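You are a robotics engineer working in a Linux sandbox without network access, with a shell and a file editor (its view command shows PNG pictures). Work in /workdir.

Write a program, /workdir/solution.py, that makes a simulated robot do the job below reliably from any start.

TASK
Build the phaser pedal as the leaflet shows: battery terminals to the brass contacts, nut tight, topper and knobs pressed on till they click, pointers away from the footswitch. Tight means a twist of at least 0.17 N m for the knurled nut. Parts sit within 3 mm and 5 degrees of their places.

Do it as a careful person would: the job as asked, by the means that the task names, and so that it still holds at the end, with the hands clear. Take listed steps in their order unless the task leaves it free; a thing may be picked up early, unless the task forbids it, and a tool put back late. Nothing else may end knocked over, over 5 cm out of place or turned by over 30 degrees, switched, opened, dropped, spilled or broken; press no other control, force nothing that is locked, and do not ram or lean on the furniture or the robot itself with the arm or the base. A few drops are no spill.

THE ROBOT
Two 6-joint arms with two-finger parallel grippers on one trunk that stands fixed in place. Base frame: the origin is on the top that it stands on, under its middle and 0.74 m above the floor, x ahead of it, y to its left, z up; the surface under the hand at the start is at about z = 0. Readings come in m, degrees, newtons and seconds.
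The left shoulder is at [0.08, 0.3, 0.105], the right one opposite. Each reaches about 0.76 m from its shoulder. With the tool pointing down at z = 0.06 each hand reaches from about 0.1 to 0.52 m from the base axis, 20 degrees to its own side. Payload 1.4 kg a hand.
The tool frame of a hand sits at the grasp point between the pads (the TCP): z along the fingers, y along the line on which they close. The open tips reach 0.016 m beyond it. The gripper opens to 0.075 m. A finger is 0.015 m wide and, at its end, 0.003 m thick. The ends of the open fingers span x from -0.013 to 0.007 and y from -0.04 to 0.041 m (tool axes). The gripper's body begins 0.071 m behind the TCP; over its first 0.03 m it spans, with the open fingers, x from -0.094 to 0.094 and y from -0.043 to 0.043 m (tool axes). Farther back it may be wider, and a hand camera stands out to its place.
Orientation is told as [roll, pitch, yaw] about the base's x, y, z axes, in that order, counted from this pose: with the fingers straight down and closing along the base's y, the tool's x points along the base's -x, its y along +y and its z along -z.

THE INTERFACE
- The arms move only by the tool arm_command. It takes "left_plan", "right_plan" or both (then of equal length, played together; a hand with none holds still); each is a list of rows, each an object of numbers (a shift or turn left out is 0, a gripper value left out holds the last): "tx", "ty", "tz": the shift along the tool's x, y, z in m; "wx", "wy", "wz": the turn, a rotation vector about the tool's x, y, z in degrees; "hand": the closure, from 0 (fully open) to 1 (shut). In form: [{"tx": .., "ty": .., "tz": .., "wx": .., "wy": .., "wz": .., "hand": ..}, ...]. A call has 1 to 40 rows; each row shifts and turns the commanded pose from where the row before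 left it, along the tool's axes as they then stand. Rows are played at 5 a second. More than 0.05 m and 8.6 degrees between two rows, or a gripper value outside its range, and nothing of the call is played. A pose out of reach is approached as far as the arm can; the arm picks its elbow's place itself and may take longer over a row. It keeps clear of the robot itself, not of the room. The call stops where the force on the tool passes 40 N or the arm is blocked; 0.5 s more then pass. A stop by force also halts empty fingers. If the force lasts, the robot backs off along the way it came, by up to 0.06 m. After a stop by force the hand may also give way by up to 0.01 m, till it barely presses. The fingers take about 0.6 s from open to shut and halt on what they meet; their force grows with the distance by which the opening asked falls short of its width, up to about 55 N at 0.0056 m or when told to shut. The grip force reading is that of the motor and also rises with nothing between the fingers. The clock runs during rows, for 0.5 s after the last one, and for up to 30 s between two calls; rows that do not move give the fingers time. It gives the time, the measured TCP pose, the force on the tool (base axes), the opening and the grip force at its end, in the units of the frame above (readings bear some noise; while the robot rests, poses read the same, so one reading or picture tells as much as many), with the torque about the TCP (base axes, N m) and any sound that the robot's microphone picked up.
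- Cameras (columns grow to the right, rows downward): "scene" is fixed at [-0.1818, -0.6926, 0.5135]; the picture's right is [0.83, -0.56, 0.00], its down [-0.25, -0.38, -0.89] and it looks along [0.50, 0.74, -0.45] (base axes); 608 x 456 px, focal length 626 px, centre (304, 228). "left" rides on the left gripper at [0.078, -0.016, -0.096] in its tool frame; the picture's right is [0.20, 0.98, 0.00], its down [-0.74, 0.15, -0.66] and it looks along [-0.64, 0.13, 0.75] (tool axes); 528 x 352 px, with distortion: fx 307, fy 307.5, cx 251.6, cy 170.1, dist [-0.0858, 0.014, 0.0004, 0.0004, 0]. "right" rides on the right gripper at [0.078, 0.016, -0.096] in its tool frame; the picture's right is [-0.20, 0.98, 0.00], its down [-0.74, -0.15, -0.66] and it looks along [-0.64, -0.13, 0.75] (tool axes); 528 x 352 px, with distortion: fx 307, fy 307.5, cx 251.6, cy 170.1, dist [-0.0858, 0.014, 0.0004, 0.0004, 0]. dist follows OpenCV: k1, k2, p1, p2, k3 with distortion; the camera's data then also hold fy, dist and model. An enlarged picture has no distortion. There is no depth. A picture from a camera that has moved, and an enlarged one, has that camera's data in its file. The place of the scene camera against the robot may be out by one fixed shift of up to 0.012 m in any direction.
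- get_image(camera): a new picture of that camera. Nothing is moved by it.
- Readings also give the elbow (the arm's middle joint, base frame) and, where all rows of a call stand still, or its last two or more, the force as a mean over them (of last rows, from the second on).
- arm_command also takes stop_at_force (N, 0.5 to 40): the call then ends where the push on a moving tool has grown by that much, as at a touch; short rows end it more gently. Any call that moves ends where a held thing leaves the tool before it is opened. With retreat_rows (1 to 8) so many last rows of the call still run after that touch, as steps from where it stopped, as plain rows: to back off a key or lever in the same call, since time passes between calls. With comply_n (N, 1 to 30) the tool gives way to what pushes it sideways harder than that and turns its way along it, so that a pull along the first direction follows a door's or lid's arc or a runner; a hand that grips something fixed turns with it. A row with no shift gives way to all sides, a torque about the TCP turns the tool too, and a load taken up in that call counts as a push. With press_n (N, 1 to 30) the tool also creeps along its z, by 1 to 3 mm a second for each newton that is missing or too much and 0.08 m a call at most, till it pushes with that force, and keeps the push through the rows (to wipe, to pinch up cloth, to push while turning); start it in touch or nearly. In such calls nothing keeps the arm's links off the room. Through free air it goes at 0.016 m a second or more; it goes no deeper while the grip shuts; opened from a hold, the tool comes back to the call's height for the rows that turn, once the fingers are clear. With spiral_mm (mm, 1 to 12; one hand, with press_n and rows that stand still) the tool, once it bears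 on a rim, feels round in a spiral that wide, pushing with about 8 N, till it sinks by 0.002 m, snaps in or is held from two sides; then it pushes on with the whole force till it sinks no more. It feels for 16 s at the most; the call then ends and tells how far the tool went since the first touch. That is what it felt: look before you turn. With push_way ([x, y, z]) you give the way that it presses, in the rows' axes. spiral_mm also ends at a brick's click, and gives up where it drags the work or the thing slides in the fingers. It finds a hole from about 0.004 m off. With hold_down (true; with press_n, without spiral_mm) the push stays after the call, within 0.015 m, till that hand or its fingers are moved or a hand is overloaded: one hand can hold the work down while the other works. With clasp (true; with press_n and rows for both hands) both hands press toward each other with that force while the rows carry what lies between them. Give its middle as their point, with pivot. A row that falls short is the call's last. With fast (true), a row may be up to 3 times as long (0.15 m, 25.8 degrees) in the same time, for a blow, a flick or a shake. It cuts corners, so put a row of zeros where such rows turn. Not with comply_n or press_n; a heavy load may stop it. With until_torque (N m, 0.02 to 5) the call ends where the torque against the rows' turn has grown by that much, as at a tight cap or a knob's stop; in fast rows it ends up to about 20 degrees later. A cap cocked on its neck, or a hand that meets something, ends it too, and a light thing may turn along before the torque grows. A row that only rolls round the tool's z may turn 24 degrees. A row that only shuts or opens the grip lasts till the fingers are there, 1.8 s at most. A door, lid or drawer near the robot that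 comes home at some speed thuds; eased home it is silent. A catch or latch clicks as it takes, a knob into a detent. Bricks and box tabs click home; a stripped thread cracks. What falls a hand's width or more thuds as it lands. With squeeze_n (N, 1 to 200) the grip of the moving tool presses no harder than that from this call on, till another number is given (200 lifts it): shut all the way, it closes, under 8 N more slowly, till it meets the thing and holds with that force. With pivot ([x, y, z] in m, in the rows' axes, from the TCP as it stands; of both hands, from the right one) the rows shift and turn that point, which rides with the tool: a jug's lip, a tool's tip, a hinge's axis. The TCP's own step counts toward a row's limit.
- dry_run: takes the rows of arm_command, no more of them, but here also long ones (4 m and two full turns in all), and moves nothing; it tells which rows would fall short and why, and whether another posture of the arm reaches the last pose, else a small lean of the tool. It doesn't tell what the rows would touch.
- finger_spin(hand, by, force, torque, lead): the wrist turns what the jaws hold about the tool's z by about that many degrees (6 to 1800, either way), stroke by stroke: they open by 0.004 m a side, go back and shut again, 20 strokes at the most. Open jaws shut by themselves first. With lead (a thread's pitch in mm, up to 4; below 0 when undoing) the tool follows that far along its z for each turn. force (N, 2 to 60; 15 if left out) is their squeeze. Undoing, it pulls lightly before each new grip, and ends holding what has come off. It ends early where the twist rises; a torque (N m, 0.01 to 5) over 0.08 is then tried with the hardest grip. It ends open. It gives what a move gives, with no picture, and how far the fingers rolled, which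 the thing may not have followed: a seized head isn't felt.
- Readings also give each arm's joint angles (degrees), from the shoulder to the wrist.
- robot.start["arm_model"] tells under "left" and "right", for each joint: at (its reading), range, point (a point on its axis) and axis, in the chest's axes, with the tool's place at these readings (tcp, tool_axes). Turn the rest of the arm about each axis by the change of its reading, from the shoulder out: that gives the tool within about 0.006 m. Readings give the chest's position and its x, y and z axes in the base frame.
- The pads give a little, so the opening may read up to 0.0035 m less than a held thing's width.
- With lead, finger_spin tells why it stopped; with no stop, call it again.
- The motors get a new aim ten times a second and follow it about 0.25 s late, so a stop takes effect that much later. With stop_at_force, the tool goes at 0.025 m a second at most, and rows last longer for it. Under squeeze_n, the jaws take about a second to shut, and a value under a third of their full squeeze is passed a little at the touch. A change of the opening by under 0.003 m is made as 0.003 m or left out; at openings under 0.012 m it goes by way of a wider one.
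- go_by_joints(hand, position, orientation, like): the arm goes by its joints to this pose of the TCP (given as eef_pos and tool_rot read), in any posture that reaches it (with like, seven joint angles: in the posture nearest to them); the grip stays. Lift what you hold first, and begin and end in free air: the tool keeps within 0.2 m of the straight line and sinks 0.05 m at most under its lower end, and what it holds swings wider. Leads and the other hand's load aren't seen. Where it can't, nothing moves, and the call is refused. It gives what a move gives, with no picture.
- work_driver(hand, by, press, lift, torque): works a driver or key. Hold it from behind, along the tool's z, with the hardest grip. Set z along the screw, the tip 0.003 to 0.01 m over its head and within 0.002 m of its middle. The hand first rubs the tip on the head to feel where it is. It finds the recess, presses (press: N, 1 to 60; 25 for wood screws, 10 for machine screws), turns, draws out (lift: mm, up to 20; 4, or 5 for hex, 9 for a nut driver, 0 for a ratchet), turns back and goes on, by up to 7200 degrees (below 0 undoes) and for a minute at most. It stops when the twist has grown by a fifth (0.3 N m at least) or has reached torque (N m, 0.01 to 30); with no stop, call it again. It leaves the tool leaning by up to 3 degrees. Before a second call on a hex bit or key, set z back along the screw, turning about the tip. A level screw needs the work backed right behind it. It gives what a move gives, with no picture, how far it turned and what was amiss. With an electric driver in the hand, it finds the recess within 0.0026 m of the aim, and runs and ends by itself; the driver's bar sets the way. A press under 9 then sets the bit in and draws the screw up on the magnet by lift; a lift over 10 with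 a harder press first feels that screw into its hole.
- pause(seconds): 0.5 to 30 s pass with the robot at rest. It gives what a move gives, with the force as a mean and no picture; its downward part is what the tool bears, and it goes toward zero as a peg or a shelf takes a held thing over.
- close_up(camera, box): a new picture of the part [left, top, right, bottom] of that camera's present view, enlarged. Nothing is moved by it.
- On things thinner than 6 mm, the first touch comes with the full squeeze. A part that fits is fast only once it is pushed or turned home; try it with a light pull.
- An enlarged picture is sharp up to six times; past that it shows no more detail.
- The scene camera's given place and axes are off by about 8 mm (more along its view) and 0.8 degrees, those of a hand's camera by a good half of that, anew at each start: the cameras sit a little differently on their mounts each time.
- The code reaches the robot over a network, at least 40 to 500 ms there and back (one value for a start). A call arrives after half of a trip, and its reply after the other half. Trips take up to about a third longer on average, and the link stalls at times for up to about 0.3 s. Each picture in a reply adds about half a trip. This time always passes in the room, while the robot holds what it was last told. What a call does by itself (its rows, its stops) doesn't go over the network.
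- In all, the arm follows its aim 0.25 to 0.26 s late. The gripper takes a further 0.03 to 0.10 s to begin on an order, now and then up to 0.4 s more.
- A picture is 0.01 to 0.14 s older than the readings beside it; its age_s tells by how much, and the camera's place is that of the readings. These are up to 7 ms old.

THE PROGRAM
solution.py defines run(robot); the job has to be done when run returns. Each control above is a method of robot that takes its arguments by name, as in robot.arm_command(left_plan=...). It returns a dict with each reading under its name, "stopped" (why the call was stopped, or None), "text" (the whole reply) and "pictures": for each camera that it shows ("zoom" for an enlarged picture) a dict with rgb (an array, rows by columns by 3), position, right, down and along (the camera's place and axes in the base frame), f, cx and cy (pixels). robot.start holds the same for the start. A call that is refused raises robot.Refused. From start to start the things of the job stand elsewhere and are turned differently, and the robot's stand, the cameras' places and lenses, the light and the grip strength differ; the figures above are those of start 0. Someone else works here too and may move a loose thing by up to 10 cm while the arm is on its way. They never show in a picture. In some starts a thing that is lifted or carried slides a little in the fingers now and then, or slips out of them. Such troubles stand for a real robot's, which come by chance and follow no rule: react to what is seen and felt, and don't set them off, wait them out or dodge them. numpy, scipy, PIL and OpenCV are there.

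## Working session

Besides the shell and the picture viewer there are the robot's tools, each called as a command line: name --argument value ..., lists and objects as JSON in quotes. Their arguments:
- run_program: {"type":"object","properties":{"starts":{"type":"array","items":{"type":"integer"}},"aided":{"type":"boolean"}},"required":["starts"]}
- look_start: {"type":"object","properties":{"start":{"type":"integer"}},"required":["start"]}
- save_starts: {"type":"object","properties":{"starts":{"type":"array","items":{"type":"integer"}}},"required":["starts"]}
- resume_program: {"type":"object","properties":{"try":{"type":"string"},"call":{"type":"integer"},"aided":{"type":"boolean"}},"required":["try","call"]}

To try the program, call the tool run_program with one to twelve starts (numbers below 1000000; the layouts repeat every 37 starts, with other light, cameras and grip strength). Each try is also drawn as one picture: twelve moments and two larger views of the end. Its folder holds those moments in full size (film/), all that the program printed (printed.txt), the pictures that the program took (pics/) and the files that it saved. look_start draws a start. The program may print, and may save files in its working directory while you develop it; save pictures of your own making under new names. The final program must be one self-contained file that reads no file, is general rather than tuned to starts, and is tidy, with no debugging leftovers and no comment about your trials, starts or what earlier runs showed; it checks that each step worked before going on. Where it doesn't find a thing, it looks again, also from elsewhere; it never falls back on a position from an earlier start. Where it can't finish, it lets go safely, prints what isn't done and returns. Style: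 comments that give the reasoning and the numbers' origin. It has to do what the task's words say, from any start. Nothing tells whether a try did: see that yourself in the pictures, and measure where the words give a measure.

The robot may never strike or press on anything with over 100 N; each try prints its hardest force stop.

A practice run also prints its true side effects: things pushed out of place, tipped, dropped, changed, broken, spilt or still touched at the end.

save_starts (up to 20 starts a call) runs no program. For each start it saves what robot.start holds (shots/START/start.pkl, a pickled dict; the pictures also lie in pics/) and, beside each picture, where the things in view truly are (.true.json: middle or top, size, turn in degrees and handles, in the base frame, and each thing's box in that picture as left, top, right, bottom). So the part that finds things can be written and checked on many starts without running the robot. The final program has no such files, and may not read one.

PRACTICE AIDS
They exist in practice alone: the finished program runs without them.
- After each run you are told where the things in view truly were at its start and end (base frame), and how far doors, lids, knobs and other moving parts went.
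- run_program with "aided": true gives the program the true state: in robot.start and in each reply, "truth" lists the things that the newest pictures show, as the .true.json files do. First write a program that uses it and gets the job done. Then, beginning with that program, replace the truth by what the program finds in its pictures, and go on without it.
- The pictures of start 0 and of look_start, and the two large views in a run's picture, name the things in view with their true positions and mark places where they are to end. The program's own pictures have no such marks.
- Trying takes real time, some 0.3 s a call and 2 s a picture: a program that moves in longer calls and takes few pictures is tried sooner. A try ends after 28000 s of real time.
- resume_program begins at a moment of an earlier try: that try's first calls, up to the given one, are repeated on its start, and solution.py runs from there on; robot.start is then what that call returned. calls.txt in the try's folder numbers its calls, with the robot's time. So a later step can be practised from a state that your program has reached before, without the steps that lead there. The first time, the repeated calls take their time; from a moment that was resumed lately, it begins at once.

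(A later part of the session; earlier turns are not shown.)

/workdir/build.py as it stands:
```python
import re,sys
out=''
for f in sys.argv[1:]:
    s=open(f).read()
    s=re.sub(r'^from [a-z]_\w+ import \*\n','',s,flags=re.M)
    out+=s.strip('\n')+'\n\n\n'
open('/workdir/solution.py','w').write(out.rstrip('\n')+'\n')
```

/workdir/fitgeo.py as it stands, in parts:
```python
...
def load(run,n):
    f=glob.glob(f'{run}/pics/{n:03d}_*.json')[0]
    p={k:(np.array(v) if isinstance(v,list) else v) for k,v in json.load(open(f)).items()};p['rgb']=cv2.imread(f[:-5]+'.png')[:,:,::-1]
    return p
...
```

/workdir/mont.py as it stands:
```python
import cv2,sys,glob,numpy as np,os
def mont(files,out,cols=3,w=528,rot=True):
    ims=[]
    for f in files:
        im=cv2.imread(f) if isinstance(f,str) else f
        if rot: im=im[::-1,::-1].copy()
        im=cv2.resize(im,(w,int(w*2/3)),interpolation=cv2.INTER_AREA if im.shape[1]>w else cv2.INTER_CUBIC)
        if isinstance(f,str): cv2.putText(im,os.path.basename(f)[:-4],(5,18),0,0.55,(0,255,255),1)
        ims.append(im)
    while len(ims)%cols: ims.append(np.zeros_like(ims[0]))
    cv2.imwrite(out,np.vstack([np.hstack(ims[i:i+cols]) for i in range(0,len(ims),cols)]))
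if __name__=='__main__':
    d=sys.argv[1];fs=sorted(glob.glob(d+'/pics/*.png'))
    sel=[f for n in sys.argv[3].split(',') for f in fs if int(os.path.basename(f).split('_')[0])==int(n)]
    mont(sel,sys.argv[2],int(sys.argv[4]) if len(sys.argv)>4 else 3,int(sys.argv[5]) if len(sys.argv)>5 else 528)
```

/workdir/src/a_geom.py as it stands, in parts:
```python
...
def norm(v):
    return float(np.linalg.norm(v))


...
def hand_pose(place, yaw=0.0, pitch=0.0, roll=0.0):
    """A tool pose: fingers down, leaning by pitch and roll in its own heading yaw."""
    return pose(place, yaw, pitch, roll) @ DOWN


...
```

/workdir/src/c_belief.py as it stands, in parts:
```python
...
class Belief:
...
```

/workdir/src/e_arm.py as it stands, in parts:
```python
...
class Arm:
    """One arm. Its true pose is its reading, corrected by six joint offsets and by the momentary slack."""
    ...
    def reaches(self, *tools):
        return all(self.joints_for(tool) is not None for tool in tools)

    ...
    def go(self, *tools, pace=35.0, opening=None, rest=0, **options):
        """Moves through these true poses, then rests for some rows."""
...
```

```bash
cd /workdir && python3 - <<'E'
import glob
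from mont import mont
fs=sorted(glob.glob('runs/011_start0/pics/*zoom.png'))+sorted(glob.glob('runs/011_start1/pics/*zoom.png'))[:5]
mont(fs,'tmp/a.png',4,440)
E
ls -la --time-style=full-iso runs/011_start0/log.pkl runs/011_start1/log.pkl
```

```text
-rw-r--r-- 1 agent agent 8155717 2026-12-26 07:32:59.802554138 +0000 runs/011_start0/log.pkl
-rw-r--r-- 1 agent agent 8154117 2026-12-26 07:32:57.894554058 +0000 runs/011_start1/log.pkl
```

View /workdir/tmp/a.png

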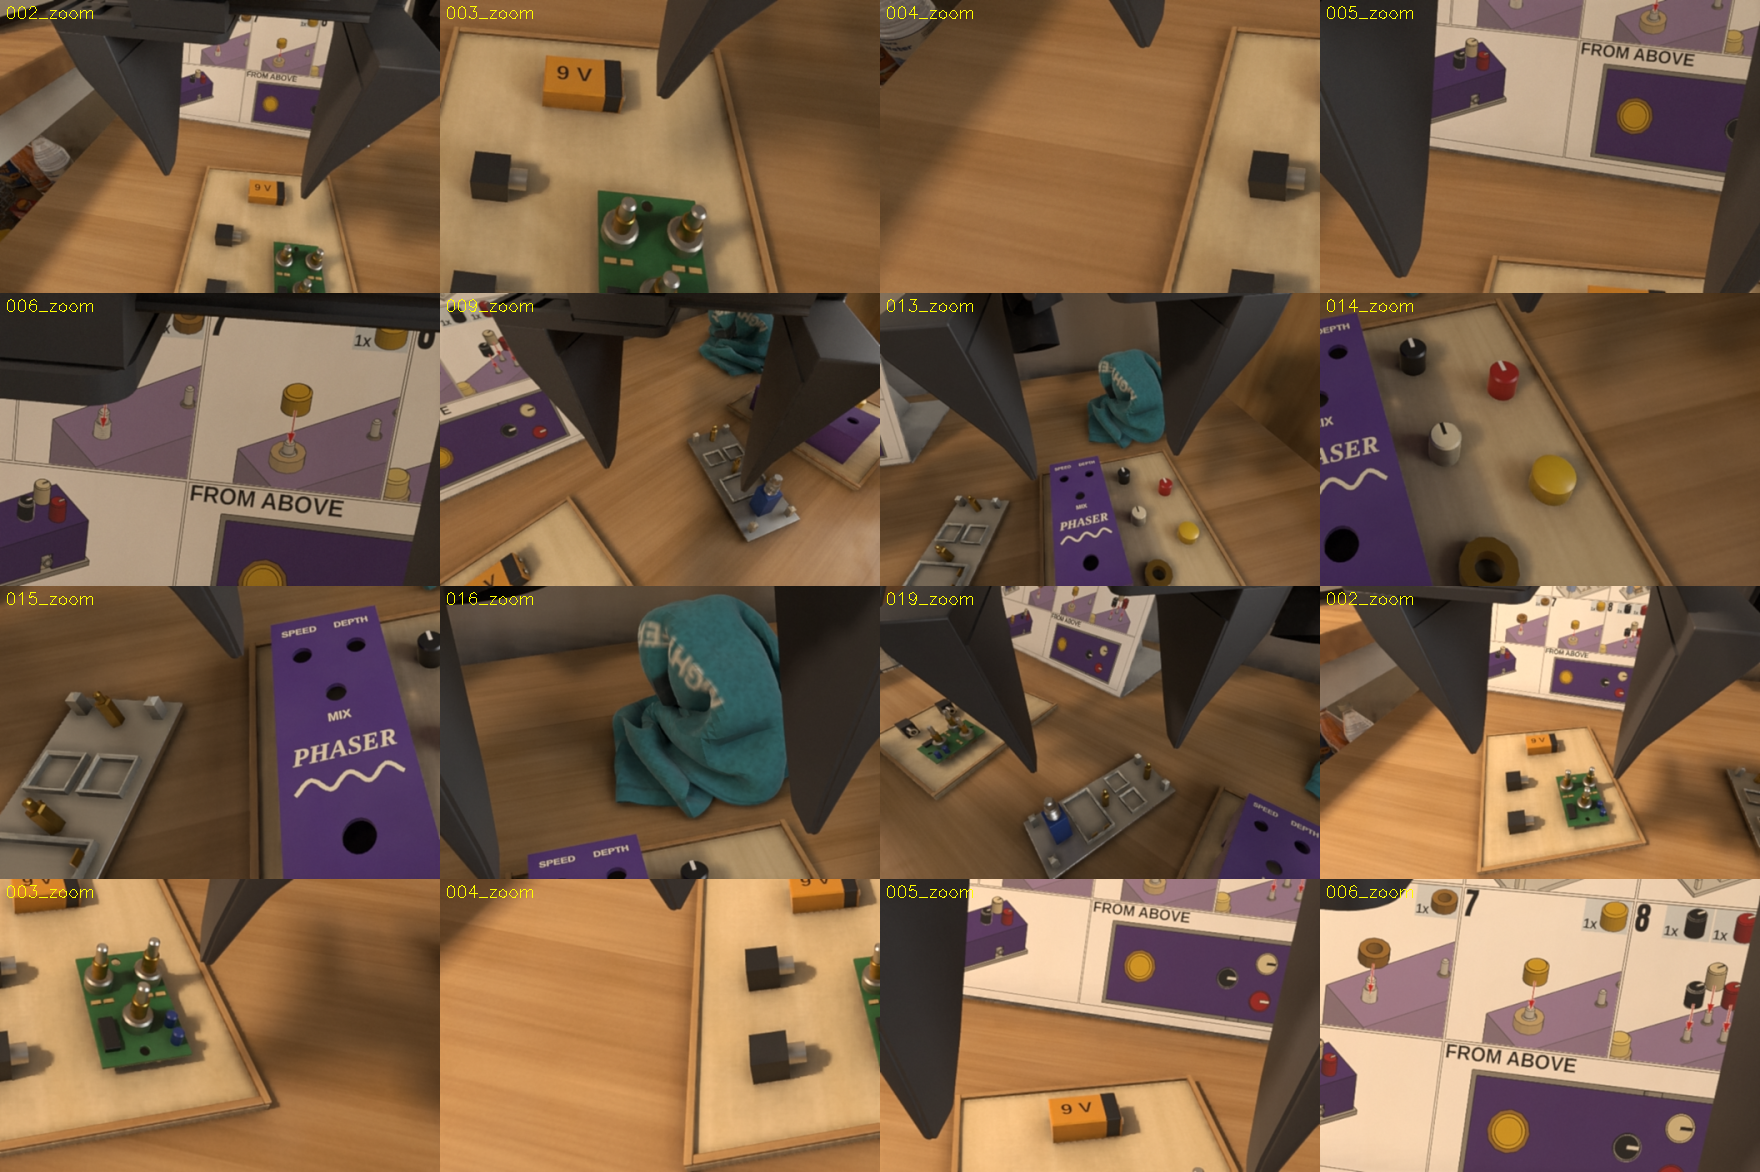

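```bash
cd /workdir && cat > tmp/exp.py <<'E'
def run(robot):
    import pickle
    log=[];b=Belief()
    L,R=Arm(robot,b,'left'),Arm(robot,b,'right')
    def shot(a,tag,box=None):
        r=robot.close_up(camera=a.side,box=box or [0,0,528,352]);log.append((a.side,tag,r['pictures']['zoom'],r.get('truth'),a.q.copy(),a.opening))
    for a in (L,R):
        s=a.sign
        a.go(hand_pose((330,s*290,130)),hand_pose((175,s*215,165),0,0),rest=1)
        shot(a,'A');shot(a,'A1',[90,0,400,207])
        a.go(hand_pose((200,s*55-35,150),-s*50,0),rest=1)
        shot(a,'B')
        if s>0: a.go(hand_pose((200,s*215,170),0,-8))
    pickle.dump((robot.start,log),open('log.pkl','wb'))
E
python3 build.py src/a_geom.py src/b_edges.py src/c_belief.py src/e_arm.py tmp/exp.py
```

```text
(no output)
```

run_program --starts '[37,2,4,5,6,7,9,10,11,13]' --aided true

```text
start 37: the program crashed; ended at 0 s after 0 calls; force stops 0; side effects: none; picture: runs/012_start37/film.png
truly, at the start (base frame, m): pedal base middle [0.244, -0.054, 0.034], turned -108.0 degrees; pedal jack middle [0.176, 0.23, 0.016], turned -86.0 degrees; pedal jack middle [0.231, 0.234, 0.016], turned -86.0 degrees; block battery middle [0.296, 0.197, 0.015], turned -86.0 degrees; phaser circuit board middle [0.2, 0.161, 0.032], turned -86.0 degrees; pedal shell middle [0.24, -0.195, 0.027], turned -90.0 degrees; knurled nut middle [0.18, -0.253, 0.011], turned 0.0 degrees; footswitch topper middle [0.21, -0.297, 0.013], turned 0.0 degrees; pointer knob middle [0.24, -0.253, 0.015], turned -90.0 degrees; pointer knob middle [0.27, -0.297, 0.015], turned -90.0 degrees; pointer knob middle [0.3, -0.253, 0.015], turned -90.0 degrees; teal band t-shirt middle [0.463, -0.321, 0.032], its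 own corners (two of the hem, then the upper outer ends) [[0.384, -0.325, 0.001], [0.456, -0.317, 0.001], [0.512, -0.419, 0.001], [0.408, -0.244, 0.001]], the middle of its top edge [0.547, -0.343, 0.005], 21% lying open; pedal leaflet middle [0.531, 0.249, 0.133], turned -94.0 degrees; pedal hardware board middle [0.24, -0.235, 0.005], turned -90.0 degrees; pedal electronics board middle [0.238, 0.193, 0.008], turned -86.0 degrees; toaster browning dial middle [0.372, 0.7, 0.178], turned to 100.0 degrees (shut 0.0, open 250.0)
truly, at the end (base frame, m): pedal base middle [0.244, -0.054, 0.034], turned -108.0 degrees; pedal jack middle [0.176, 0.23, 0.016], turned -86.0 degrees; pedal jack middle [0.231, 0.234, 0.016], turned -86.0 degrees; block battery middle [0.296, 0.197, 0.015], turned -86.0 degrees; phaser circuit board middle [0.2, 0.161, 0.032], turned -86.0 degrees; pedal shell middle [0.24, -0.195, 0.027], turned -90.0 degrees; knurled nut middle [0.18, -0.253, 0.011], turned 0.0 degrees; footswitch topper middle [0.21, -0.297, 0.013], turned 0.0 degrees; pointer knob middle [0.24, -0.253, 0.015], turned -90.0 degrees; pointer knob middle [0.27, -0.297, 0.015], turned -90.0 degrees; pointer knob middle [0.3, -0.253, 0.015], turned -90.0 degrees; teal band t-shirt middle [0.463, -0.321, 0.032], its own corners (two of the hem, then the upper outer ends) [[0.384, -0.325, 0.001], [0.456, -0.317, 0.001], [0.512, -0.419, 0.001], [0.408, -0.244, 0.001]], the middle of its top edge [0.547, -0.343, 0.005], 21% lying open; pedal leaflet middle [0.531, 0.249, 0.133], turned -94.0 degrees; pedal hardware board middle [0.24, -0.235, 0.005], turned -90.0 degrees; pedal electronics board middle [0.238, 0.193, 0.008], turned -86.0 degrees; toaster browning dial middle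 [0.372, 0.7, 0.178], turned to 100.0 degrees (shut 0.0, open 250.0)
truly, parts that move: toaster browning dial turns from 0 (shut) to 250 (open) degrees: 100 at the start, 100 to 100 on the way, 100 at the end
Traceback (most recent call last):
  File "solution.py", line 565, in run
    a.go(hand_pose((330,s*290,130)),hand_pose((175,s*215,165),0,0),rest=1)
    ~~~~^^^^^^^^^^^^^^^^^^^^^^^^^^^^^^^^^^^^^^^^^^^^^^^^^^^^^^^^^^^^^^^^^^
  File "solution.py", line 545, in go
    path = self.route(tools, pace)
  File "solution.py", line 526, in route
    raise Trouble(f"the {self.side} hand cannot reach {tool[:3, 3].round()}")
<run_path>.Trouble: the left hand cannot reach [175. 215. 165.]

start 2: the program crashed; ended at 0 s after 0 calls; force stops 0; side effects: none; picture: runs/012_start2/film.png
truly, at the start (base frame, m): pedal base middle [0.268, -0.058, 0.034], turned -69.0 degrees; pedal jack middle [0.236, 0.237, 0.016], turned -102.0 degrees; pedal jack middle [0.289, 0.226, 0.016], turned -102.0 degrees; block battery middle [0.343, 0.173, 0.015], turned -102.0 degrees; phaser circuit board middle [0.241, 0.164, 0.032], turned -102.0 degrees; pedal shell middle [0.296, -0.201, 0.027], turned -88.0 degrees; knurled nut middle [0.238, -0.261, 0.011], turned 2.0 degrees; footswitch topper middle [0.269, -0.304, 0.013], turned 2.0 degrees; pointer knob middle [0.298, -0.259, 0.015], turned -88.0 degrees; pointer knob middle [0.329, -0.302, 0.015], turned -88.0 degrees; pointer knob middle [0.358, -0.258, 0.015], turned -88.0 degrees; teal band t-shirt middle [0.513, -0.321, 0.032], its own corners (two of the hem, then the upper outer ends) [[0.434, -0.325, 0.001], [0.506, -0.317, 0.001], [0.562, -0.419, 0.001], [0.458, -0.244, 0.001]], the middle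 of its top edge [0.597, -0.343, 0.005], 21% lying open; pedal hardware board middle [0.297, -0.241, 0.005], turned -88.0 degrees; pedal electronics board middle [0.286, 0.185, 0.008], turned -102.0 degrees; pedal leaflet middle [0.593, 0.253, 0.133], turned -88.0 degrees; kitchen scale tare button middle [0.194, 0.645, 0.159], slid to -0.0 (shut 0.0, open 0.002)
truly, at the end (base frame, m): pedal base middle [0.268, -0.058, 0.034], turned -69.0 degrees; pedal jack middle [0.236, 0.237, 0.016], turned -102.0 degrees; pedal jack middle [0.289, 0.226, 0.016], turned -102.0 degrees; block battery middle [0.343, 0.173, 0.015], turned -102.0 degrees; phaser circuit board middle [0.241, 0.164, 0.032], turned -102.0 degrees; pedal shell middle [0.296, -0.201, 0.027], turned -88.0 degrees; knurled nut middle [0.238, -0.261, 0.011], turned 2.0 degrees; footswitch topper middle [0.269, -0.304, 0.013], turned 2.0 degrees; pointer knob middle [0.298, -0.259, 0.015], turned -88.0 degrees; pointer knob middle [0.329, -0.302, 0.015], turned -88.0 degrees; pointer knob middle [0.358, -0.258, 0.015], turned -88.0 degrees; teal band t-shirt middle [0.513, -0.321, 0.032], its own corners (two of the hem, then the upper outer ends) [[0.434, -0.325, 0.001], [0.506, -0.317, 0.001], [0.562, -0.419, 0.001], [0.458, -0.244, 0.001]], the middle of its top edge [0.597, -0.343, 0.005], 21% lying open; pedal hardware board middle [0.297, -0.241, 0.005], turned -88.0 degrees; pedal electronics board middle [0.286, 0.185, 0.008], turned -102.0 degrees; pedal leaflet middle [0.593, 0.253, 0.133], turned -88.0 degrees; kitchen scale tare button middle [0.194, 0.645, 0.159], slid to -0.0 (shut 0.0, open 0.002)
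truly, parts that move: kitchen scale tare button slides from 0 (shut) to 2 (open) mm: -0 at the start, -0 to -0 on the way, -0 at the end
Traceback (most recent call last):
  File "solution.py", line 565, in run
    a.go(hand_pose((330,s*290,130)),hand_pose((175,s*215,165),0,0),rest=1)
    ~~~~^^^^^^^^^^^^^^^^^^^^^^^^^^^^^^^^^^^^^^^^^^^^^^^^^^^^^^^^^^^^^^^^^^
  File "solution.py", line 545, in go
    path = self.route(tools, pace)
  File "solution.py", line 526, in route
    raise Trouble(f"the {self.side} hand cannot reach {tool[:3, 3].round()}")
<run_path>.Trouble: the left hand cannot reach [175. 215. 165.]

start 4: the program crashed; ended at 0 s after 0 calls; force stops 0; side effects: none; picture: runs/012_start4/film.png
truly, at the start (base frame, m): pedal base middle [0.298, -0.021, 0.034], turned -94.0 degrees; pedal jack middle [0.226, 0.27, 0.016], turned -91.0 degrees; pedal jack middle [0.281, 0.269, 0.016], turned -91.0 degrees; block battery middle [0.344, 0.228, 0.015], turned -91.0 degrees; phaser circuit board middle [0.246, 0.199, 0.032], turned -91.0 degrees; pedal shell middle [0.298, -0.16, 0.027], turned -93.0 degrees; knurled nut middle [0.234, -0.215, 0.011], turned -3.0 degrees; footswitch topper middle [0.262, -0.26, 0.013], turned -3.0 degrees; pointer knob middle [0.294, -0.218, 0.015], turned -93.0 degrees; pointer knob middle [0.322, -0.264, 0.015], turned -93.0 degrees; pointer knob middle [0.354, -0.222, 0.015], turned -93.0 degrees; teal band t-shirt middle [0.513, -0.271, 0.032], its own corners (two of the hem, then the upper outer ends) [[0.434, -0.275, 0.001], [0.506, -0.267, 0.001], [0.562, -0.369, 0.001], [0.458, -0.194, 0.001]], the middle of its top edge [0.597, -0.293, 0.005], 21% lying open; pedal electronics board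 middle [0.286, 0.228, 0.008], turned -91.0 degrees; pedal hardware board middle [0.295, -0.2, 0.005], turned -93.0 degrees; pedal leaflet middle [0.587, 0.295, 0.133], turned -93.0 degrees
truly, at the end (base frame, m): pedal base middle [0.298, -0.021, 0.034], turned -94.0 degrees; pedal jack middle [0.226, 0.27, 0.016], turned -91.0 degrees; pedal jack middle [0.281, 0.269, 0.016], turned -91.0 degrees; block battery middle [0.344, 0.228, 0.015], turned -91.0 degrees; phaser circuit board middle [0.246, 0.199, 0.032], turned -91.0 degrees; pedal shell middle [0.298, -0.16, 0.027], turned -93.0 degrees; knurled nut middle [0.234, -0.215, 0.011], turned -3.0 degrees; footswitch topper middle [0.262, -0.26, 0.013], turned -3.0 degrees; pointer knob middle [0.294, -0.218, 0.015], turned -93.0 degrees; pointer knob middle [0.322, -0.264, 0.015], turned -93.0 degrees; pointer knob middle [0.354, -0.222, 0.015], turned -93.0 degrees; teal band t-shirt middle [0.513, -0.271, 0.032], its own corners (two of the hem, then the upper outer ends) [[0.434, -0.275, 0.001], [0.506, -0.267, 0.001], [0.562, -0.369, 0.001], [0.458, -0.194, 0.001]], the middle of its top edge [0.597, -0.293, 0.005], 21% lying open; pedal electronics board middle [0.286, 0.228, 0.008], turned -91.0 degrees; pedal hardware board middle [0.295, -0.2, 0.005], turned -93.0 degrees; pedal leaflet middle [0.587, 0.295, 0.133], turned -93.0 degrees
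Traceback (most recent call last):
  File "solution.py", line 565, in run
    a.go(hand_pose((330,s*290,130)),hand_pose((175,s*215,165),0,0),rest=1)
    ~~~~^^^^^^^^^^^^^^^^^^^^^^^^^^^^^^^^^^^^^^^^^^^^^^^^^^^^^^^^^^^^^^^^^^
  File "solution.py", line 545, in go
    path = self.route(tools, pace)
  File "solution.py", line 526, in route
    raise Trouble(f"the {self.side} hand cannot reach {tool[:3, 3].round()}")
<run_path>.Trouble: the left hand cannot reach [175. 215. 165.]

start 5: the program crashed; ended at 0 s after 0 calls; force stops 0; side effects: none; picture: runs/012_start5/film.png
truly, at the start (base frame, m): pedal base middle [0.258, -0.037, 0.034], turned -93.0 degrees; pedal jack middle [0.229, 0.272, 0.016], turned -88.0 degrees; pedal jack middle [0.284, 0.274, 0.016], turned -88.0 degrees; block battery middle [0.348, 0.236, 0.015], turned -88.0 degrees; phaser circuit board middle [0.251, 0.202, 0.032], turned -88.0 degrees; pedal shell middle [0.291, -0.15, 0.027], turned -87.0 degrees; knurled nut middle [0.235, -0.211, 0.011], turned 3.0 degrees; footswitch topper middle [0.267, -0.253, 0.013], turned 3.0 degrees; pointer knob middle [0.295, -0.208, 0.015], turned -87.0 degrees; pointer knob middle [0.327, -0.25, 0.015], turned -87.0 degrees; pointer knob middle [0.354, -0.204, 0.015], turned -87.0 degrees; teal band t-shirt middle [0.513, -0.271, 0.032], its own corners (two of the hem, then the upper outer ends) [[0.434, -0.275, 0.001], [0.506, -0.267, 0.001], [0.562, -0.369, 0.001], [0.458, -0.194, 0.001]], the middle of its top edge [0.597, -0.293, 0.005], 21% lying open; pedal electronics board middle [0.29, 0.234, 0.008], turned -88.0 degrees; pedal leaflet middle [0.582, 0.295, 0.133], turned -93.0 degrees; pedal hardware board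 middle [0.294, -0.19, 0.005], turned -87.0 degrees
truly, at the end (base frame, m): pedal base middle [0.258, -0.037, 0.034], turned -93.0 degrees; pedal jack middle [0.229, 0.272, 0.016], turned -88.0 degrees; pedal jack middle [0.284, 0.274, 0.016], turned -88.0 degrees; block battery middle [0.348, 0.236, 0.015], turned -88.0 degrees; phaser circuit board middle [0.251, 0.202, 0.032], turned -88.0 degrees; pedal shell middle [0.291, -0.15, 0.027], turned -87.0 degrees; knurled nut middle [0.235, -0.211, 0.011], turned 3.0 degrees; footswitch topper middle [0.267, -0.253, 0.013], turned 3.0 degrees; pointer knob middle [0.295, -0.208, 0.015], turned -87.0 degrees; pointer knob middle [0.327, -0.25, 0.015], turned -87.0 degrees; pointer knob middle [0.354, -0.204, 0.015], turned -87.0 degrees; teal band t-shirt middle [0.513, -0.271, 0.032], its own corners (two of the hem, then the upper outer ends) [[0.434, -0.275, 0.001], [0.506, -0.267, 0.001], [0.562, -0.369, 0.001], [0.458, -0.194, 0.001]], the middle of its top edge [0.597, -0.293, 0.005], 21% lying open; pedal electronics board middle [0.29, 0.234, 0.008], turned -88.0 degrees; pedal leaflet middle [0.582, 0.295, 0.133], turned -93.0 degrees; pedal hardware board middle [0.294, -0.19, 0.005], turned -87.0 degrees
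Traceback (most recent call last):
  File "solution.py", line 565, in run
    a.go(hand_pose((330,s*290,130)),hand_pose((175,s*215,165),0,0),rest=1)
    ~~~~^^^^^^^^^^^^^^^^^^^^^^^^^^^^^^^^^^^^^^^^^^^^^^^^^^^^^^^^^^^^^^^^^^
  File "solution.py", line 545, in go
    path = self.route(tools, pace)
  File "solution.py", line 526, in route
    raise Trouble(f"the {self.side} hand cannot reach {tool[:3, 3].round()}")
<run_path>.Trouble: the left hand cannot reach [175. 215. 165.]

start 6: the program crashed; ended at 0 s after 0 calls; force stops 0; side effects: none; picture: runs/012_start6/film.png
truly, at the start (base frame, m): pedal base middle [0.247, -0.048, 0.034], turned -82.0 degrees; pedal jack middle [0.23, 0.22, 0.016], turned -90.0 degrees; pedal jack middle [0.285, 0.219, 0.016], turned -90.0 degrees; block battery middle [0.348, 0.178, 0.015], turned -90.0 degrees; phaser circuit board middle [0.249, 0.149, 0.032], turned -90.0 degrees; pedal shell middle [0.302, -0.202, 0.027], turned -95.0 degrees; knurled nut middle [0.237, -0.254, 0.011], turned -5.0 degrees; footswitch topper middle [0.263, -0.301, 0.013], turned -5.0 degrees; pointer knob middle [0.297, -0.26, 0.015], turned -95.0 degrees; pointer knob middle [0.323, -0.306, 0.015], turned -95.0 degrees; pointer knob middle [0.357, -0.265, 0.015], turned -95.0 degrees; teal band t-shirt middle [0.513, -0.321, 0.032], its own corners (two of the hem, then the upper outer ends) [[0.434, -0.325, 0.001], [0.506, -0.317, 0.001], [0.562, -0.419, 0.001], [0.458, -0.244, 0.001]], the middle of its top edge [0.597, -0.343, 0.005], 21% lying open; pedal hardware board middle [0.298, -0.242, 0.005], turned -95.0 degrees; pedal leaflet middle [0.57, 0.256, 0.133], turned -88.0 degrees; pedal electronics board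 middle [0.29, 0.179, 0.008], turned -90.0 degrees; toaster browning dial middle [0.422, 0.7, 0.178], turned to 100.0 degrees (shut 0.0, open 250.0)
truly, at the end (base frame, m): pedal base middle [0.247, -0.048, 0.034], turned -82.0 degrees; pedal jack middle [0.23, 0.22, 0.016], turned -90.0 degrees; pedal jack middle [0.285, 0.219, 0.016], turned -90.0 degrees; block battery middle [0.348, 0.178, 0.015], turned -90.0 degrees; phaser circuit board middle [0.249, 0.149, 0.032], turned -90.0 degrees; pedal shell middle [0.302, -0.202, 0.027], turned -95.0 degrees; knurled nut middle [0.237, -0.254, 0.011], turned -5.0 degrees; footswitch topper middle [0.263, -0.301, 0.013], turned -5.0 degrees; pointer knob middle [0.297, -0.26, 0.015], turned -95.0 degrees; pointer knob middle [0.323, -0.306, 0.015], turned -95.0 degrees; pointer knob middle [0.357, -0.265, 0.015], turned -95.0 degrees; teal band t-shirt middle [0.513, -0.321, 0.032], its own corners (two of the hem, then the upper outer ends) [[0.434, -0.325, 0.001], [0.506, -0.317, 0.001], [0.562, -0.419, 0.001], [0.458, -0.244, 0.001]], the middle of its top edge [0.597, -0.343, 0.005], 21% lying open; pedal hardware board middle [0.298, -0.242, 0.005], turned -95.0 degrees; pedal leaflet middle [0.57, 0.256, 0.133], turned -88.0 degrees; pedal electronics board middle [0.29, 0.179, 0.008], turned -90.0 degrees; toaster browning dial middle [0.422, 0.7, 0.178], turned to 100.0 degrees (shut 0.0, open 250.0)
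truly, parts that move: toaster browning dial turns from 0 (shut) to 250 (open) degrees: 100 at the start, 100 to 100 on the way, 100 at the end
Traceback (most recent call last):
  File "solution.py", line 565, in run
    a.go(hand_pose((330,s*290,130)),hand_pose((175,s*215,165),0,0),rest=1)
    ~~~~^^^^^^^^^^^^^^^^^^^^^^^^^^^^^^^^^^^^^^^^^^^^^^^^^^^^^^^^^^^^^^^^^^
  File "solution.py", line 545, in go
    path = self.route(tools, pace)
  File "solution.py", line 526, in route
    raise Trouble(f"the {self.side} hand cannot reach {tool[:3, 3].round()}")
<run_path>.Trouble: the left hand cannot reach [175. 215. 165.]

start 7: the program crashed; ended at 0 s after 0 calls; force stops 0; side effects: none; picture: runs/012_start7/film.png
truly, at the start (base frame, m): pedal base middle [0.285, -0.066, 0.034], turned -67.0 degrees; pedal jack middle [0.228, 0.221, 0.016], turned -94.0 degrees; pedal jack middle [0.282, 0.218, 0.016], turned -94.0 degrees; block battery middle [0.343, 0.173, 0.015], turned -94.0 degrees; phaser circuit board middle [0.243, 0.15, 0.032], turned -94.0 degrees; pedal shell middle [0.299, -0.204, 0.027], turned -96.0 degrees; knurled nut middle [0.234, -0.255, 0.011], turned -6.0 degrees; footswitch topper middle [0.259, -0.302, 0.013], turned -6.0 degrees; pointer knob middle [0.293, -0.262, 0.015], turned -96.0 degrees; pointer knob middle [0.318, -0.309, 0.015], turned -96.0 degrees; pointer knob middle [0.353, -0.268, 0.015], turned -96.0 degrees; teal band t-shirt middle [0.513, -0.321, 0.032], its own corners (two of the hem, then the upper outer ends) [[0.434, -0.325, 0.001], [0.506, -0.317, 0.001], [0.562, -0.419, 0.001], [0.458, -0.244, 0.001]], the middle of its top edge [0.597, -0.343, 0.005], 21% lying open; pedal hardware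 board middle [0.295, -0.244, 0.005], turned -96.0 degrees; pedal leaflet middle [0.593, 0.259, 0.133], turned -89.0 degrees; pedal electronics board middle [0.285, 0.177, 0.008], turned -94.0 degrees; toaster browning dial middle [0.422, 0.7, 0.178], turned to 100.0 degrees (shut 0.0, open 250.0)
truly, at the end (base frame, m): pedal base middle [0.285, -0.066, 0.034], turned -67.0 degrees; pedal jack middle [0.228, 0.221, 0.016], turned -94.0 degrees; pedal jack middle [0.282, 0.218, 0.016], turned -94.0 degrees; block battery middle [0.343, 0.173, 0.015], turned -94.0 degrees; phaser circuit board middle [0.243, 0.15, 0.032], turned -94.0 degrees; pedal shell middle [0.299, -0.204, 0.027], turned -96.0 degrees; knurled nut middle [0.234, -0.255, 0.011], turned -6.0 degrees; footswitch topper middle [0.259, -0.302, 0.013], turned -6.0 degrees; pointer knob middle [0.293, -0.262, 0.015], turned -96.0 degrees; pointer knob middle [0.318, -0.309, 0.015], turned -96.0 degrees; pointer knob middle [0.353, -0.268, 0.015], turned -96.0 degrees; teal band t-shirt middle [0.513, -0.321, 0.032], its own corners (two of the hem, then the upper outer ends) [[0.434, -0.325, 0.001], [0.506, -0.317, 0.001], [0.562, -0.419, 0.001], [0.458, -0.244, 0.001]], the middle of its top edge [0.597, -0.343, 0.005], 21% lying open; pedal hardware board middle [0.295, -0.244, 0.005], turned -96.0 degrees; pedal leaflet middle [0.593, 0.259, 0.133], turned -89.0 degrees; pedal electronics board middle [0.285, 0.177, 0.008], turned -94.0 degrees; toaster browning dial middle [0.422, 0.7, 0.178], turned to 100.0 degrees (shut 0.0, open 250.0)
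truly, parts that move: toaster browning dial turns from 0 (shut) to 250 (open) degrees: 100 at the start, 100 to 100 on the way, 100 at the end
Traceback (most recent call last):
  File "solution.py", line 565, in run
    a.go(hand_pose((330,s*290,130)),hand_pose((175,s*215,165),0,0),rest=1)
    ~~~~^^^^^^^^^^^^^^^^^^^^^^^^^^^^^^^^^^^^^^^^^^^^^^^^^^^^^^^^^^^^^^^^^^
  File "solution.py", line 545, in go
    path = self.route(tools, pace)
  File "solution.py", line 526, in route
    raise Trouble(f"the {self.side} hand cannot reach {tool[:3, 3].round()}")
<run_path>.Trouble: the left hand cannot reach [175. 215. 165.]

start 9: the program crashed; ended at 0 s after 0 calls; force stops 0; side effects: none; picture: runs/012_start9/film.png
truly, at the start (base frame, m): pedal base middle [0.233, -0.049, 0.034], turned -96.0 degrees; pedal jack middle [0.245, 0.221, 0.016], turned -83.0 degrees; pedal jack middle [0.3, 0.228, 0.016], turned -83.0 degrees; block battery middle [0.368, 0.195, 0.015], turned -83.0 degrees; phaser circuit board middle [0.274, 0.153, 0.032], turned -83.0 degrees; pedal shell middle [0.298, -0.202, 0.027], turned -96.0 degrees; knurled nut middle [0.233, -0.254, 0.011], turned -6.0 degrees; footswitch topper middle [0.258, -0.3, 0.013], turned -6.0 degrees; pointer knob middle [0.292, -0.26, 0.015], turned -96.0 degrees; pointer knob middle [0.318, -0.306, 0.015], turned -96.0 degrees; pointer knob middle [0.352, -0.265, 0.015], turned -96.0 degrees; teal band t-shirt middle [0.513, -0.321, 0.032], its own corners (two of the hem, then the upper outer ends) [[0.434, -0.325, 0.001], [0.506, -0.317, 0.001], [0.562, -0.419, 0.001], [0.458, -0.244, 0.001]], the middle of its top edge [0.597, -0.343, 0.005], 21% lying open; pedal leaflet middle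 [0.558, 0.256, 0.133], turned -87.0 degrees; pedal hardware board middle [0.294, -0.242, 0.005], turned -96.0 degrees; pedal electronics board middle [0.31, 0.188, 0.008], turned -83.0 degrees; kitchen scale middle [0.28, 0.7, 0.149], turned -90.0 degrees
truly, at the end (base frame, m): pedal base middle [0.233, -0.049, 0.034], turned -96.0 degrees; pedal jack middle [0.245, 0.221, 0.016], turned -83.0 degrees; pedal jack middle [0.3, 0.228, 0.016], turned -83.0 degrees; block battery middle [0.368, 0.195, 0.015], turned -83.0 degrees; phaser circuit board middle [0.274, 0.153, 0.032], turned -83.0 degrees; pedal shell middle [0.298, -0.202, 0.027], turned -96.0 degrees; knurled nut middle [0.233, -0.254, 0.011], turned -6.0 degrees; footswitch topper middle [0.258, -0.3, 0.013], turned -6.0 degrees; pointer knob middle [0.292, -0.26, 0.015], turned -96.0 degrees; pointer knob middle [0.318, -0.306, 0.015], turned -96.0 degrees; pointer knob middle [0.352, -0.265, 0.015], turned -96.0 degrees; teal band t-shirt middle [0.513, -0.321, 0.032], its own corners (two of the hem, then the upper outer ends) [[0.434, -0.325, 0.001], [0.506, -0.317, 0.001], [0.562, -0.419, 0.001], [0.458, -0.244, 0.001]], the middle of its top edge [0.597, -0.343, 0.005], 21% lying open; pedal leaflet middle [0.558, 0.256, 0.133], turned -87.0 degrees; pedal hardware board middle [0.294, -0.242, 0.005], turned -96.0 degrees; pedal electronics board middle [0.31, 0.188, 0.008], turned -83.0 degrees; kitchen scale middle [0.28, 0.7, 0.149], turned -90.0 degrees
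Traceback (most recent call last):
  File "solution.py", line 565, in run
    a.go(hand_pose((330,s*290,130)),hand_pose((175,s*215,165),0,0),rest=1)
    ~~~~^^^^^^^^^^^^^^^^^^^^^^^^^^^^^^^^^^^^^^^^^^^^^^^^^^^^^^^^^^^^^^^^^^
  File "solution.py", line 545, in go
    path = self.route(tools, pace)
  File "solution.py", line 526, in route
    raise Trouble(f"the {self.side} hand cannot reach {tool[:3, 3].round()}")
<run_path>.Trouble: the left hand cannot reach [175. 215. 165.]

start 10: the program crashed; ended at 0 s after 0 calls; force stops 0; side effects: none; picture: runs/012_start10/film.png
truly, at the start (base frame, m): pedal base middle [0.296, -0.056, 0.034], turned -97.0 degrees; pedal jack middle [0.242, 0.229, 0.016], turned -100.0 degrees; pedal jack middle [0.297, 0.22, 0.016], turned -100.0 degrees; block battery middle [0.352, 0.169, 0.015], turned -100.0 degrees; phaser circuit board middle [0.25, 0.156, 0.032], turned -100.0 degrees; pedal shell middle [0.299, -0.208, 0.027], turned -90.0 degrees; knurled nut middle [0.239, -0.267, 0.011], turned 0.0 degrees; footswitch topper middle [0.269, -0.31, 0.013], turned 0.0 degrees; pointer knob middle [0.299, -0.266, 0.015], turned -90.0 degrees; pointer knob middle [0.329, -0.31, 0.015], turned -90.0 degrees; pointer knob middle [0.359, -0.266, 0.015], turned -90.0 degrees; teal band t-shirt middle [0.513, -0.321, 0.032], its own corners (two of the hem, then the upper outer ends) [[0.434, -0.325, 0.001], [0.506, -0.317, 0.001], [0.562, -0.419, 0.001], [0.458, -0.244, 0.001]], the middle of its top edge [0.597, -0.343, 0.005], 21% lying open; pedal hardware board middle [0.299, -0.248, 0.005], turned -90.0 degrees; pedal leaflet middle [0.577, 0.254, 0.133], turned -88.0 degrees; pedal electronics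 board middle [0.295, 0.179, 0.008], turned -100.0 degrees; kitchen scale middle [0.28, 0.7, 0.149], turned -90.0 degrees
truly, at the end (base frame, m): pedal base middle [0.296, -0.056, 0.034], turned -97.0 degrees; pedal jack middle [0.242, 0.229, 0.016], turned -100.0 degrees; pedal jack middle [0.297, 0.22, 0.016], turned -100.0 degrees; block battery middle [0.352, 0.169, 0.015], turned -100.0 degrees; phaser circuit board middle [0.25, 0.156, 0.032], turned -100.0 degrees; pedal shell middle [0.299, -0.208, 0.027], turned -90.0 degrees; knurled nut middle [0.239, -0.267, 0.011], turned 0.0 degrees; footswitch topper middle [0.269, -0.31, 0.013], turned 0.0 degrees; pointer knob middle [0.299, -0.266, 0.015], turned -90.0 degrees; pointer knob middle [0.329, -0.31, 0.015], turned -90.0 degrees; pointer knob middle [0.359, -0.266, 0.015], turned -90.0 degrees; teal band t-shirt middle [0.513, -0.321, 0.032], its own corners (two of the hem, then the upper outer ends) [[0.434, -0.325, 0.001], [0.506, -0.317, 0.001], [0.562, -0.419, 0.001], [0.458, -0.244, 0.001]], the middle of its top edge [0.597, -0.343, 0.005], 21% lying open; pedal hardware board middle [0.299, -0.248, 0.005], turned -90.0 degrees; pedal leaflet middle [0.577, 0.254, 0.133], turned -88.0 degrees; pedal electronics board middle [0.295, 0.179, 0.008], turned -100.0 degrees; kitchen scale middle [0.28, 0.7, 0.149], turned -90.0 degrees
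Traceback (most recent call last):
  File "solution.py", line 565, in run
    a.go(hand_pose((330,s*290,130)),hand_pose((175,s*215,165),0,0),rest=1)
    ~~~~^^^^^^^^^^^^^^^^^^^^^^^^^^^^^^^^^^^^^^^^^^^^^^^^^^^^^^^^^^^^^^^^^^
  File "solution.py", line 545, in go
    path = self.route(tools, pace)
  File "solution.py", line 526, in route
    raise Trouble(f"the {self.side} hand cannot reach {tool[:3, 3].round()}")
<run_path>.Trouble: the left hand cannot reach [175. 215. 165.]

start 11: the program crashed; ended at 0 s after 0 calls; force stops 0; side effects: none; picture: runs/012_start11/film.png
truly, at the start (base frame, m): pedal base middle [0.285, -0.026, 0.034], turned -98.0 degrees; pedal jack middle [0.23, 0.281, 0.016], turned -90.0 degrees; pedal jack middle [0.285, 0.281, 0.016], turned -90.0 degrees; block battery middle [0.348, 0.24, 0.015], turned -90.0 degrees; phaser circuit board middle [0.25, 0.21, 0.032], turned -90.0 degrees; pedal shell middle [0.29, -0.145, 0.027], turned -90.0 degrees; knurled nut middle [0.23, -0.203, 0.011], turned 0.0 degrees; pointer knob middle [0.29, -0.203, 0.015], turned -90.0 degrees; pointer knob middle [0.35, -0.203, 0.015], turned -90.0 degrees; teal band t-shirt middle [0.513, -0.271, 0.032], its own corners (two of the hem, then the upper outer ends) [[0.434, -0.275, 0.001], [0.506, -0.267, 0.001], [0.562, -0.369, 0.001], [0.458, -0.194, 0.001]], the middle of its top edge [0.597, -0.293, 0.005], 21% lying open; pedal electronics board middle [0.29, 0.24, 0.008], turned -90.0 degrees; pedal leaflet middle [0.576, 0.307, 0.133], turned -93.0 degrees; pedal hardware board middle [0.29, -0.185, 0.005], turned -90.0 degrees
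truly, at the end (base frame, m): pedal base middle [0.285, -0.026, 0.034], turned -98.0 degrees; pedal jack middle [0.23, 0.281, 0.016], turned -90.0 degrees; pedal jack middle [0.285, 0.281, 0.016], turned -90.0 degrees; block battery middle [0.348, 0.24, 0.015], turned -90.0 degrees; phaser circuit board middle [0.25, 0.21, 0.032], turned -90.0 degrees; pedal shell middle [0.29, -0.145, 0.027], turned -90.0 degrees; knurled nut middle [0.23, -0.203, 0.011], turned 0.0 degrees; pointer knob middle [0.29, -0.203, 0.015], turned -90.0 degrees; pointer knob middle [0.35, -0.203, 0.015], turned -90.0 degrees; teal band t-shirt middle [0.513, -0.271, 0.032], its own corners (two of the hem, then the upper outer ends) [[0.434, -0.275, 0.001], [0.506, -0.267, 0.001], [0.562, -0.369, 0.001], [0.458, -0.194, 0.001]], the middle of its top edge [0.597, -0.293, 0.005], 21% lying open; pedal electronics board middle [0.29, 0.24, 0.008], turned -90.0 degrees; pedal leaflet middle [0.576, 0.307, 0.133], turned -93.0 degrees; pedal hardware board middle [0.29, -0.185, 0.005], turned -90.0 degrees
Traceback (most recent call last):
  File "solution.py", line 565, in run
    a.go(hand_pose((330,s*290,130)),hand_pose((175,s*215,165),0,0),rest=1)
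    ~~~~^^^^^^^^^^^^^^^^^^^^^^^^^^^^^^^^^^^^^^^^^^^^^^^^^^^^^^^^^^^^^^^^^^
  File "solution.py", line 545, in go
    path = self.route(tools, pace)
  File "solution.py", line 526, in route
    raise Trouble(f"the {self.side} hand cannot reach {tool[:3, 3].round()}")
<run_path>.Trouble: the left hand cannot reach [175. 215. 165.]

start 13: the program crashed; ended at 0 s after 0 calls; force stops 0; side effects: none; picture: runs/012_start13/film.png
truly, at the start (base frame, m): pedal base middle [0.228, -0.012, 0.034], turned -99.0 degrees; pedal jack middle [0.189, 0.263, 0.016], turned -84.0 degrees; pedal jack middle [0.244, 0.269, 0.016], turned -84.0 degrees; block battery middle [0.31, 0.234, 0.015], turned -84.0 degrees; phaser circuit board middle [0.216, 0.195, 0.032], turned -84.0 degrees; pedal shell middle [0.247, -0.141, 0.027], turned -90.0 degrees; knurled nut middle [0.187, -0.199, 0.011], turned 0.0 degrees; teal band t-shirt middle [0.463, -0.271, 0.032], its own corners (two of the hem, then the upper outer ends) [[0.384, -0.275, 0.001], [0.456, -0.267, 0.001], [0.512, -0.369, 0.001], [0.408, -0.194, 0.001]], the middle of its top edge [0.547, -0.293, 0.005], 21% lying open; pedal leaflet middle [0.537, 0.303, 0.133], turned -87.0 degrees; pedal electronics board middle [0.253, 0.229, 0.008], turned -84.0 degrees; pedal hardware board middle [0.247, -0.181, 0.005], turned -90.0 degrees
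truly, at the end (base frame, m): pedal base middle [0.228, -0.012, 0.034], turned -99.0 degrees; pedal jack middle [0.189, 0.263, 0.016], turned -84.0 degrees; pedal jack middle [0.244, 0.269, 0.016], turned -84.0 degrees; block battery middle [0.31, 0.234, 0.015], turned -84.0 degrees; phaser circuit board middle [0.216, 0.195, 0.032], turned -84.0 degrees; pedal shell middle [0.247, -0.141, 0.027], turned -90.0 degrees; knurled nut middle [0.187, -0.199, 0.011], turned 0.0 degrees; teal band t-shirt middle [0.463, -0.271, 0.032], its own corners (two of the hem, then the upper outer ends) [[0.384, -0.275, 0.001], [0.456, -0.267, 0.001], [0.512, -0.369, 0.001], [0.408, -0.194, 0.001]], the middle of its top edge [0.547, -0.293, 0.005], 21% lying open; pedal leaflet middle [0.537, 0.303, 0.133], turned -87.0 degrees; pedal electronics board middle [0.253, 0.229, 0.008], turned -84.0 degrees; pedal hardware board middle [0.247, -0.181, 0.005], turned -90.0 degrees
Traceback (most recent call last):
  File "solution.py", line 565, in run
    a.go(hand_pose((330,s*290,130)),hand_pose((175,s*215,165),0,0),rest=1)
    ~~~~^^^^^^^^^^^^^^^^^^^^^^^^^^^^^^^^^^^^^^^^^^^^^^^^^^^^^^^^^^^^^^^^^^
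  File "solution.py", line 545, in go
    path = self.route(tools, pace)
  File "solution.py", line 526, in route
    raise Trouble(f"the {self.side} hand cannot reach {tool[:3, 3].round()}")
<run_path>.Trouble: the left hand cannot reach [175. 215. 165.]
```

```bash
cd /workdir && cat > tmp/reach.py <<'E'
import sys;sys.path.insert(0,'src')
from e_arm import *
import pickle
class Rb: start=pickle.load(open('shots/8/start.pkl','rb'))
b=Belief();L=Arm(Rb,b,'left');R=Arm(Rb,b,'right')
if __name__=='__main__':
  for pitch in (3,0,-3,-6,-10,-20,-30):
    out=[]
    for r in (90,110,130,160,200,250,300,350,380,400,420,440,460,500):
        zs=[z for z in range(0,300,5) if L.reaches(hand_pose((60+r,300,z),0,pitch))]
        out.append(f'{r}:{min(zs)}-{max(zs)}' if zs else f'{r}:-')
    print(pitch,' '.join(out))
E
python3 tmp/reach.py
```

```text
3 90:0-130 110:0-140 130:0-145 160:0-155 200:0-160 250:0-160 300:0-145 350:0-125 380:0-100 400:0-85 420:0-60 440:0-35 460:- 500:-
0 90:0-135 110:0-145 130:0-155 160:0-165 200:0-170 250:0-170 300:0-160 350:0-140 380:0-120 400:0-105 420:0-85 440:0-60 460:0-25 500:-
-3 90:0-140 110:0-150 130:0-160 160:0-170 200:0-180 250:0-180 300:0-175 350:0-155 380:0-140 400:0-125 420:0-105 440:0-85 460:0-55 500:-
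-6 90:0-145 110:0-155 130:0-170 160:0-180 200:0-190 250:0-195 300:0-190 350:0-170 380:0-155 400:0-140 420:0-125 440:0-105 460:0-80 500:-
-10 90:0-150 110:0-165 130:0-180 160:0-190 200:0-205 250:0-210 300:0-205 350:0-190 380:0-180 400:0-165 420:0-150 440:0-135 460:0-110 500:0-45
-20 90:0-175 110:0-190 130:0-205 160:0-225 200:0-240 250:0-250 300:0-250 350:0-245 380:0-235 400:0-225 420:0-210 440:0-200 460:0-180 500:0-135
-30 90:0-200 110:0-225 130:0-240 160:0-265 200:0-280 250:0-295 300:0-295 350:0-295 380:0-285 400:0-275 420:0-270 440:0-255 460:0-240 500:0-200
```

```bash
cd /workdir && sed -i 's/hand_pose((175,s\*215,165),0,0)/hand_pose((180,s*215,155),0,-2)/; s/hand_pose((200,s\*55-35,150),-s\*50,0)/hand_pose((200,s*60-30,145),-s*50,-3)/' tmp/exp.py && python3 build.py src/a_geom.py src/b_edges.py src/c_belief.py src/e_arm.py tmp/exp.py && cat > tmp/mock.py <<'E'
import pickle,runpy,numpy as np,os
os.chdir('/tmp')
M=runpy.run_path('/workdir/solution.py');Rotation=M['Rotation']
class Mock:
    def __init__(s):
        s.start=pickle.load(open('/workdir/shots/8/start.pkl','rb'));s.T={};s.st=dict(s.start)
        for h in('left','right'):
            r=s.start[h+'_tool_rot'];s.T[h]=M['hand_pose'](1000*np.array(s.start[h+'_eef_pos']),r[2],r[1],r[0])
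        s.m={h:M['inv'](s.T[h])@M['camera_pose'](s.start['pictures'][h]) for h in s.T};s.t=0
    def arm_command(s,**k):
        for h in s.T:
            for r in k.get(h+'_plan',[]):
                t=np.array([r[a] for a in('tx','ty','tz')]);w=np.array([r[a] for a in('wx','wy','wz')])
                assert np.linalg.norm(t)<.05 and np.linalg.norm(w)<8.6,(t,w)
                D=np.eye(4);D[:3,3]=t*1000;D[:3,:3]=Rotation.from_rotvec(w,degrees=True).as_matrix();s.T[h]=s.T[h]@D;s.t+=.2
            s.st[h+'_eef_pos']=s.T[h][:3,3]/1000;s.st[h+'_tool_rot']=Rotation.from_matrix((s.T[h]@M['DOWN'])[:3,:3]).as_euler('xyz',degrees=True)
        print(round(s.t,1),{h:(s.st[h+'_eef_pos'].round(3),s.st[h+'_tool_rot'].round(1)) for h in s.T})
        return dict(s.st)
    def close_up(s,camera,box):
        C=s.T[camera]@s.m[camera]
        return {'pictures':{'zoom':dict(s.start['pictures'][camera],position=C[:3,3]/1000,right=C[:3,0],down=C[:3,1],along=C[:3,2])}}
M['run'](Mock())
E
python3 tmp/mock.py
```

```text
2.4 {'left': (array([0.178, 0.216, 0.155]), array([ 0.3, -1.9,  0. ])), 'right': (array([ 0.398, -0.296,  0.119]), array([0.4, 1.9, 0. ]))}
4.8 {'left': (array([0.2  , 0.028, 0.145]), array([ -0.2,  -3.2, -50.3])), 'right': (array([ 0.398, -0.296,  0.119]), array([0.4, 1.9, 0. ]))}
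7.0 {'left': (array([0.199, 0.217, 0.17 ]), array([ 0.3, -7.9,  0.3])), 'right': (array([ 0.398, -0.296,  0.119]), array([0.4, 1.9, 0. ]))}
9.6 {'left': (array([0.199, 0.217, 0.17 ]), array([ 0.3, -7.9,  0.3])), 'right': (array([ 0.178, -0.216,  0.155]), array([-0.3, -1.9, -0. ]))}
12.0 {'left': (array([0.199, 0.217, 0.17 ]), array([ 0.3, -7.9,  0.3])), 'right': (array([ 0.2  , -0.088,  0.145]), array([ 0.2, -3.2, 50.3]))}
```

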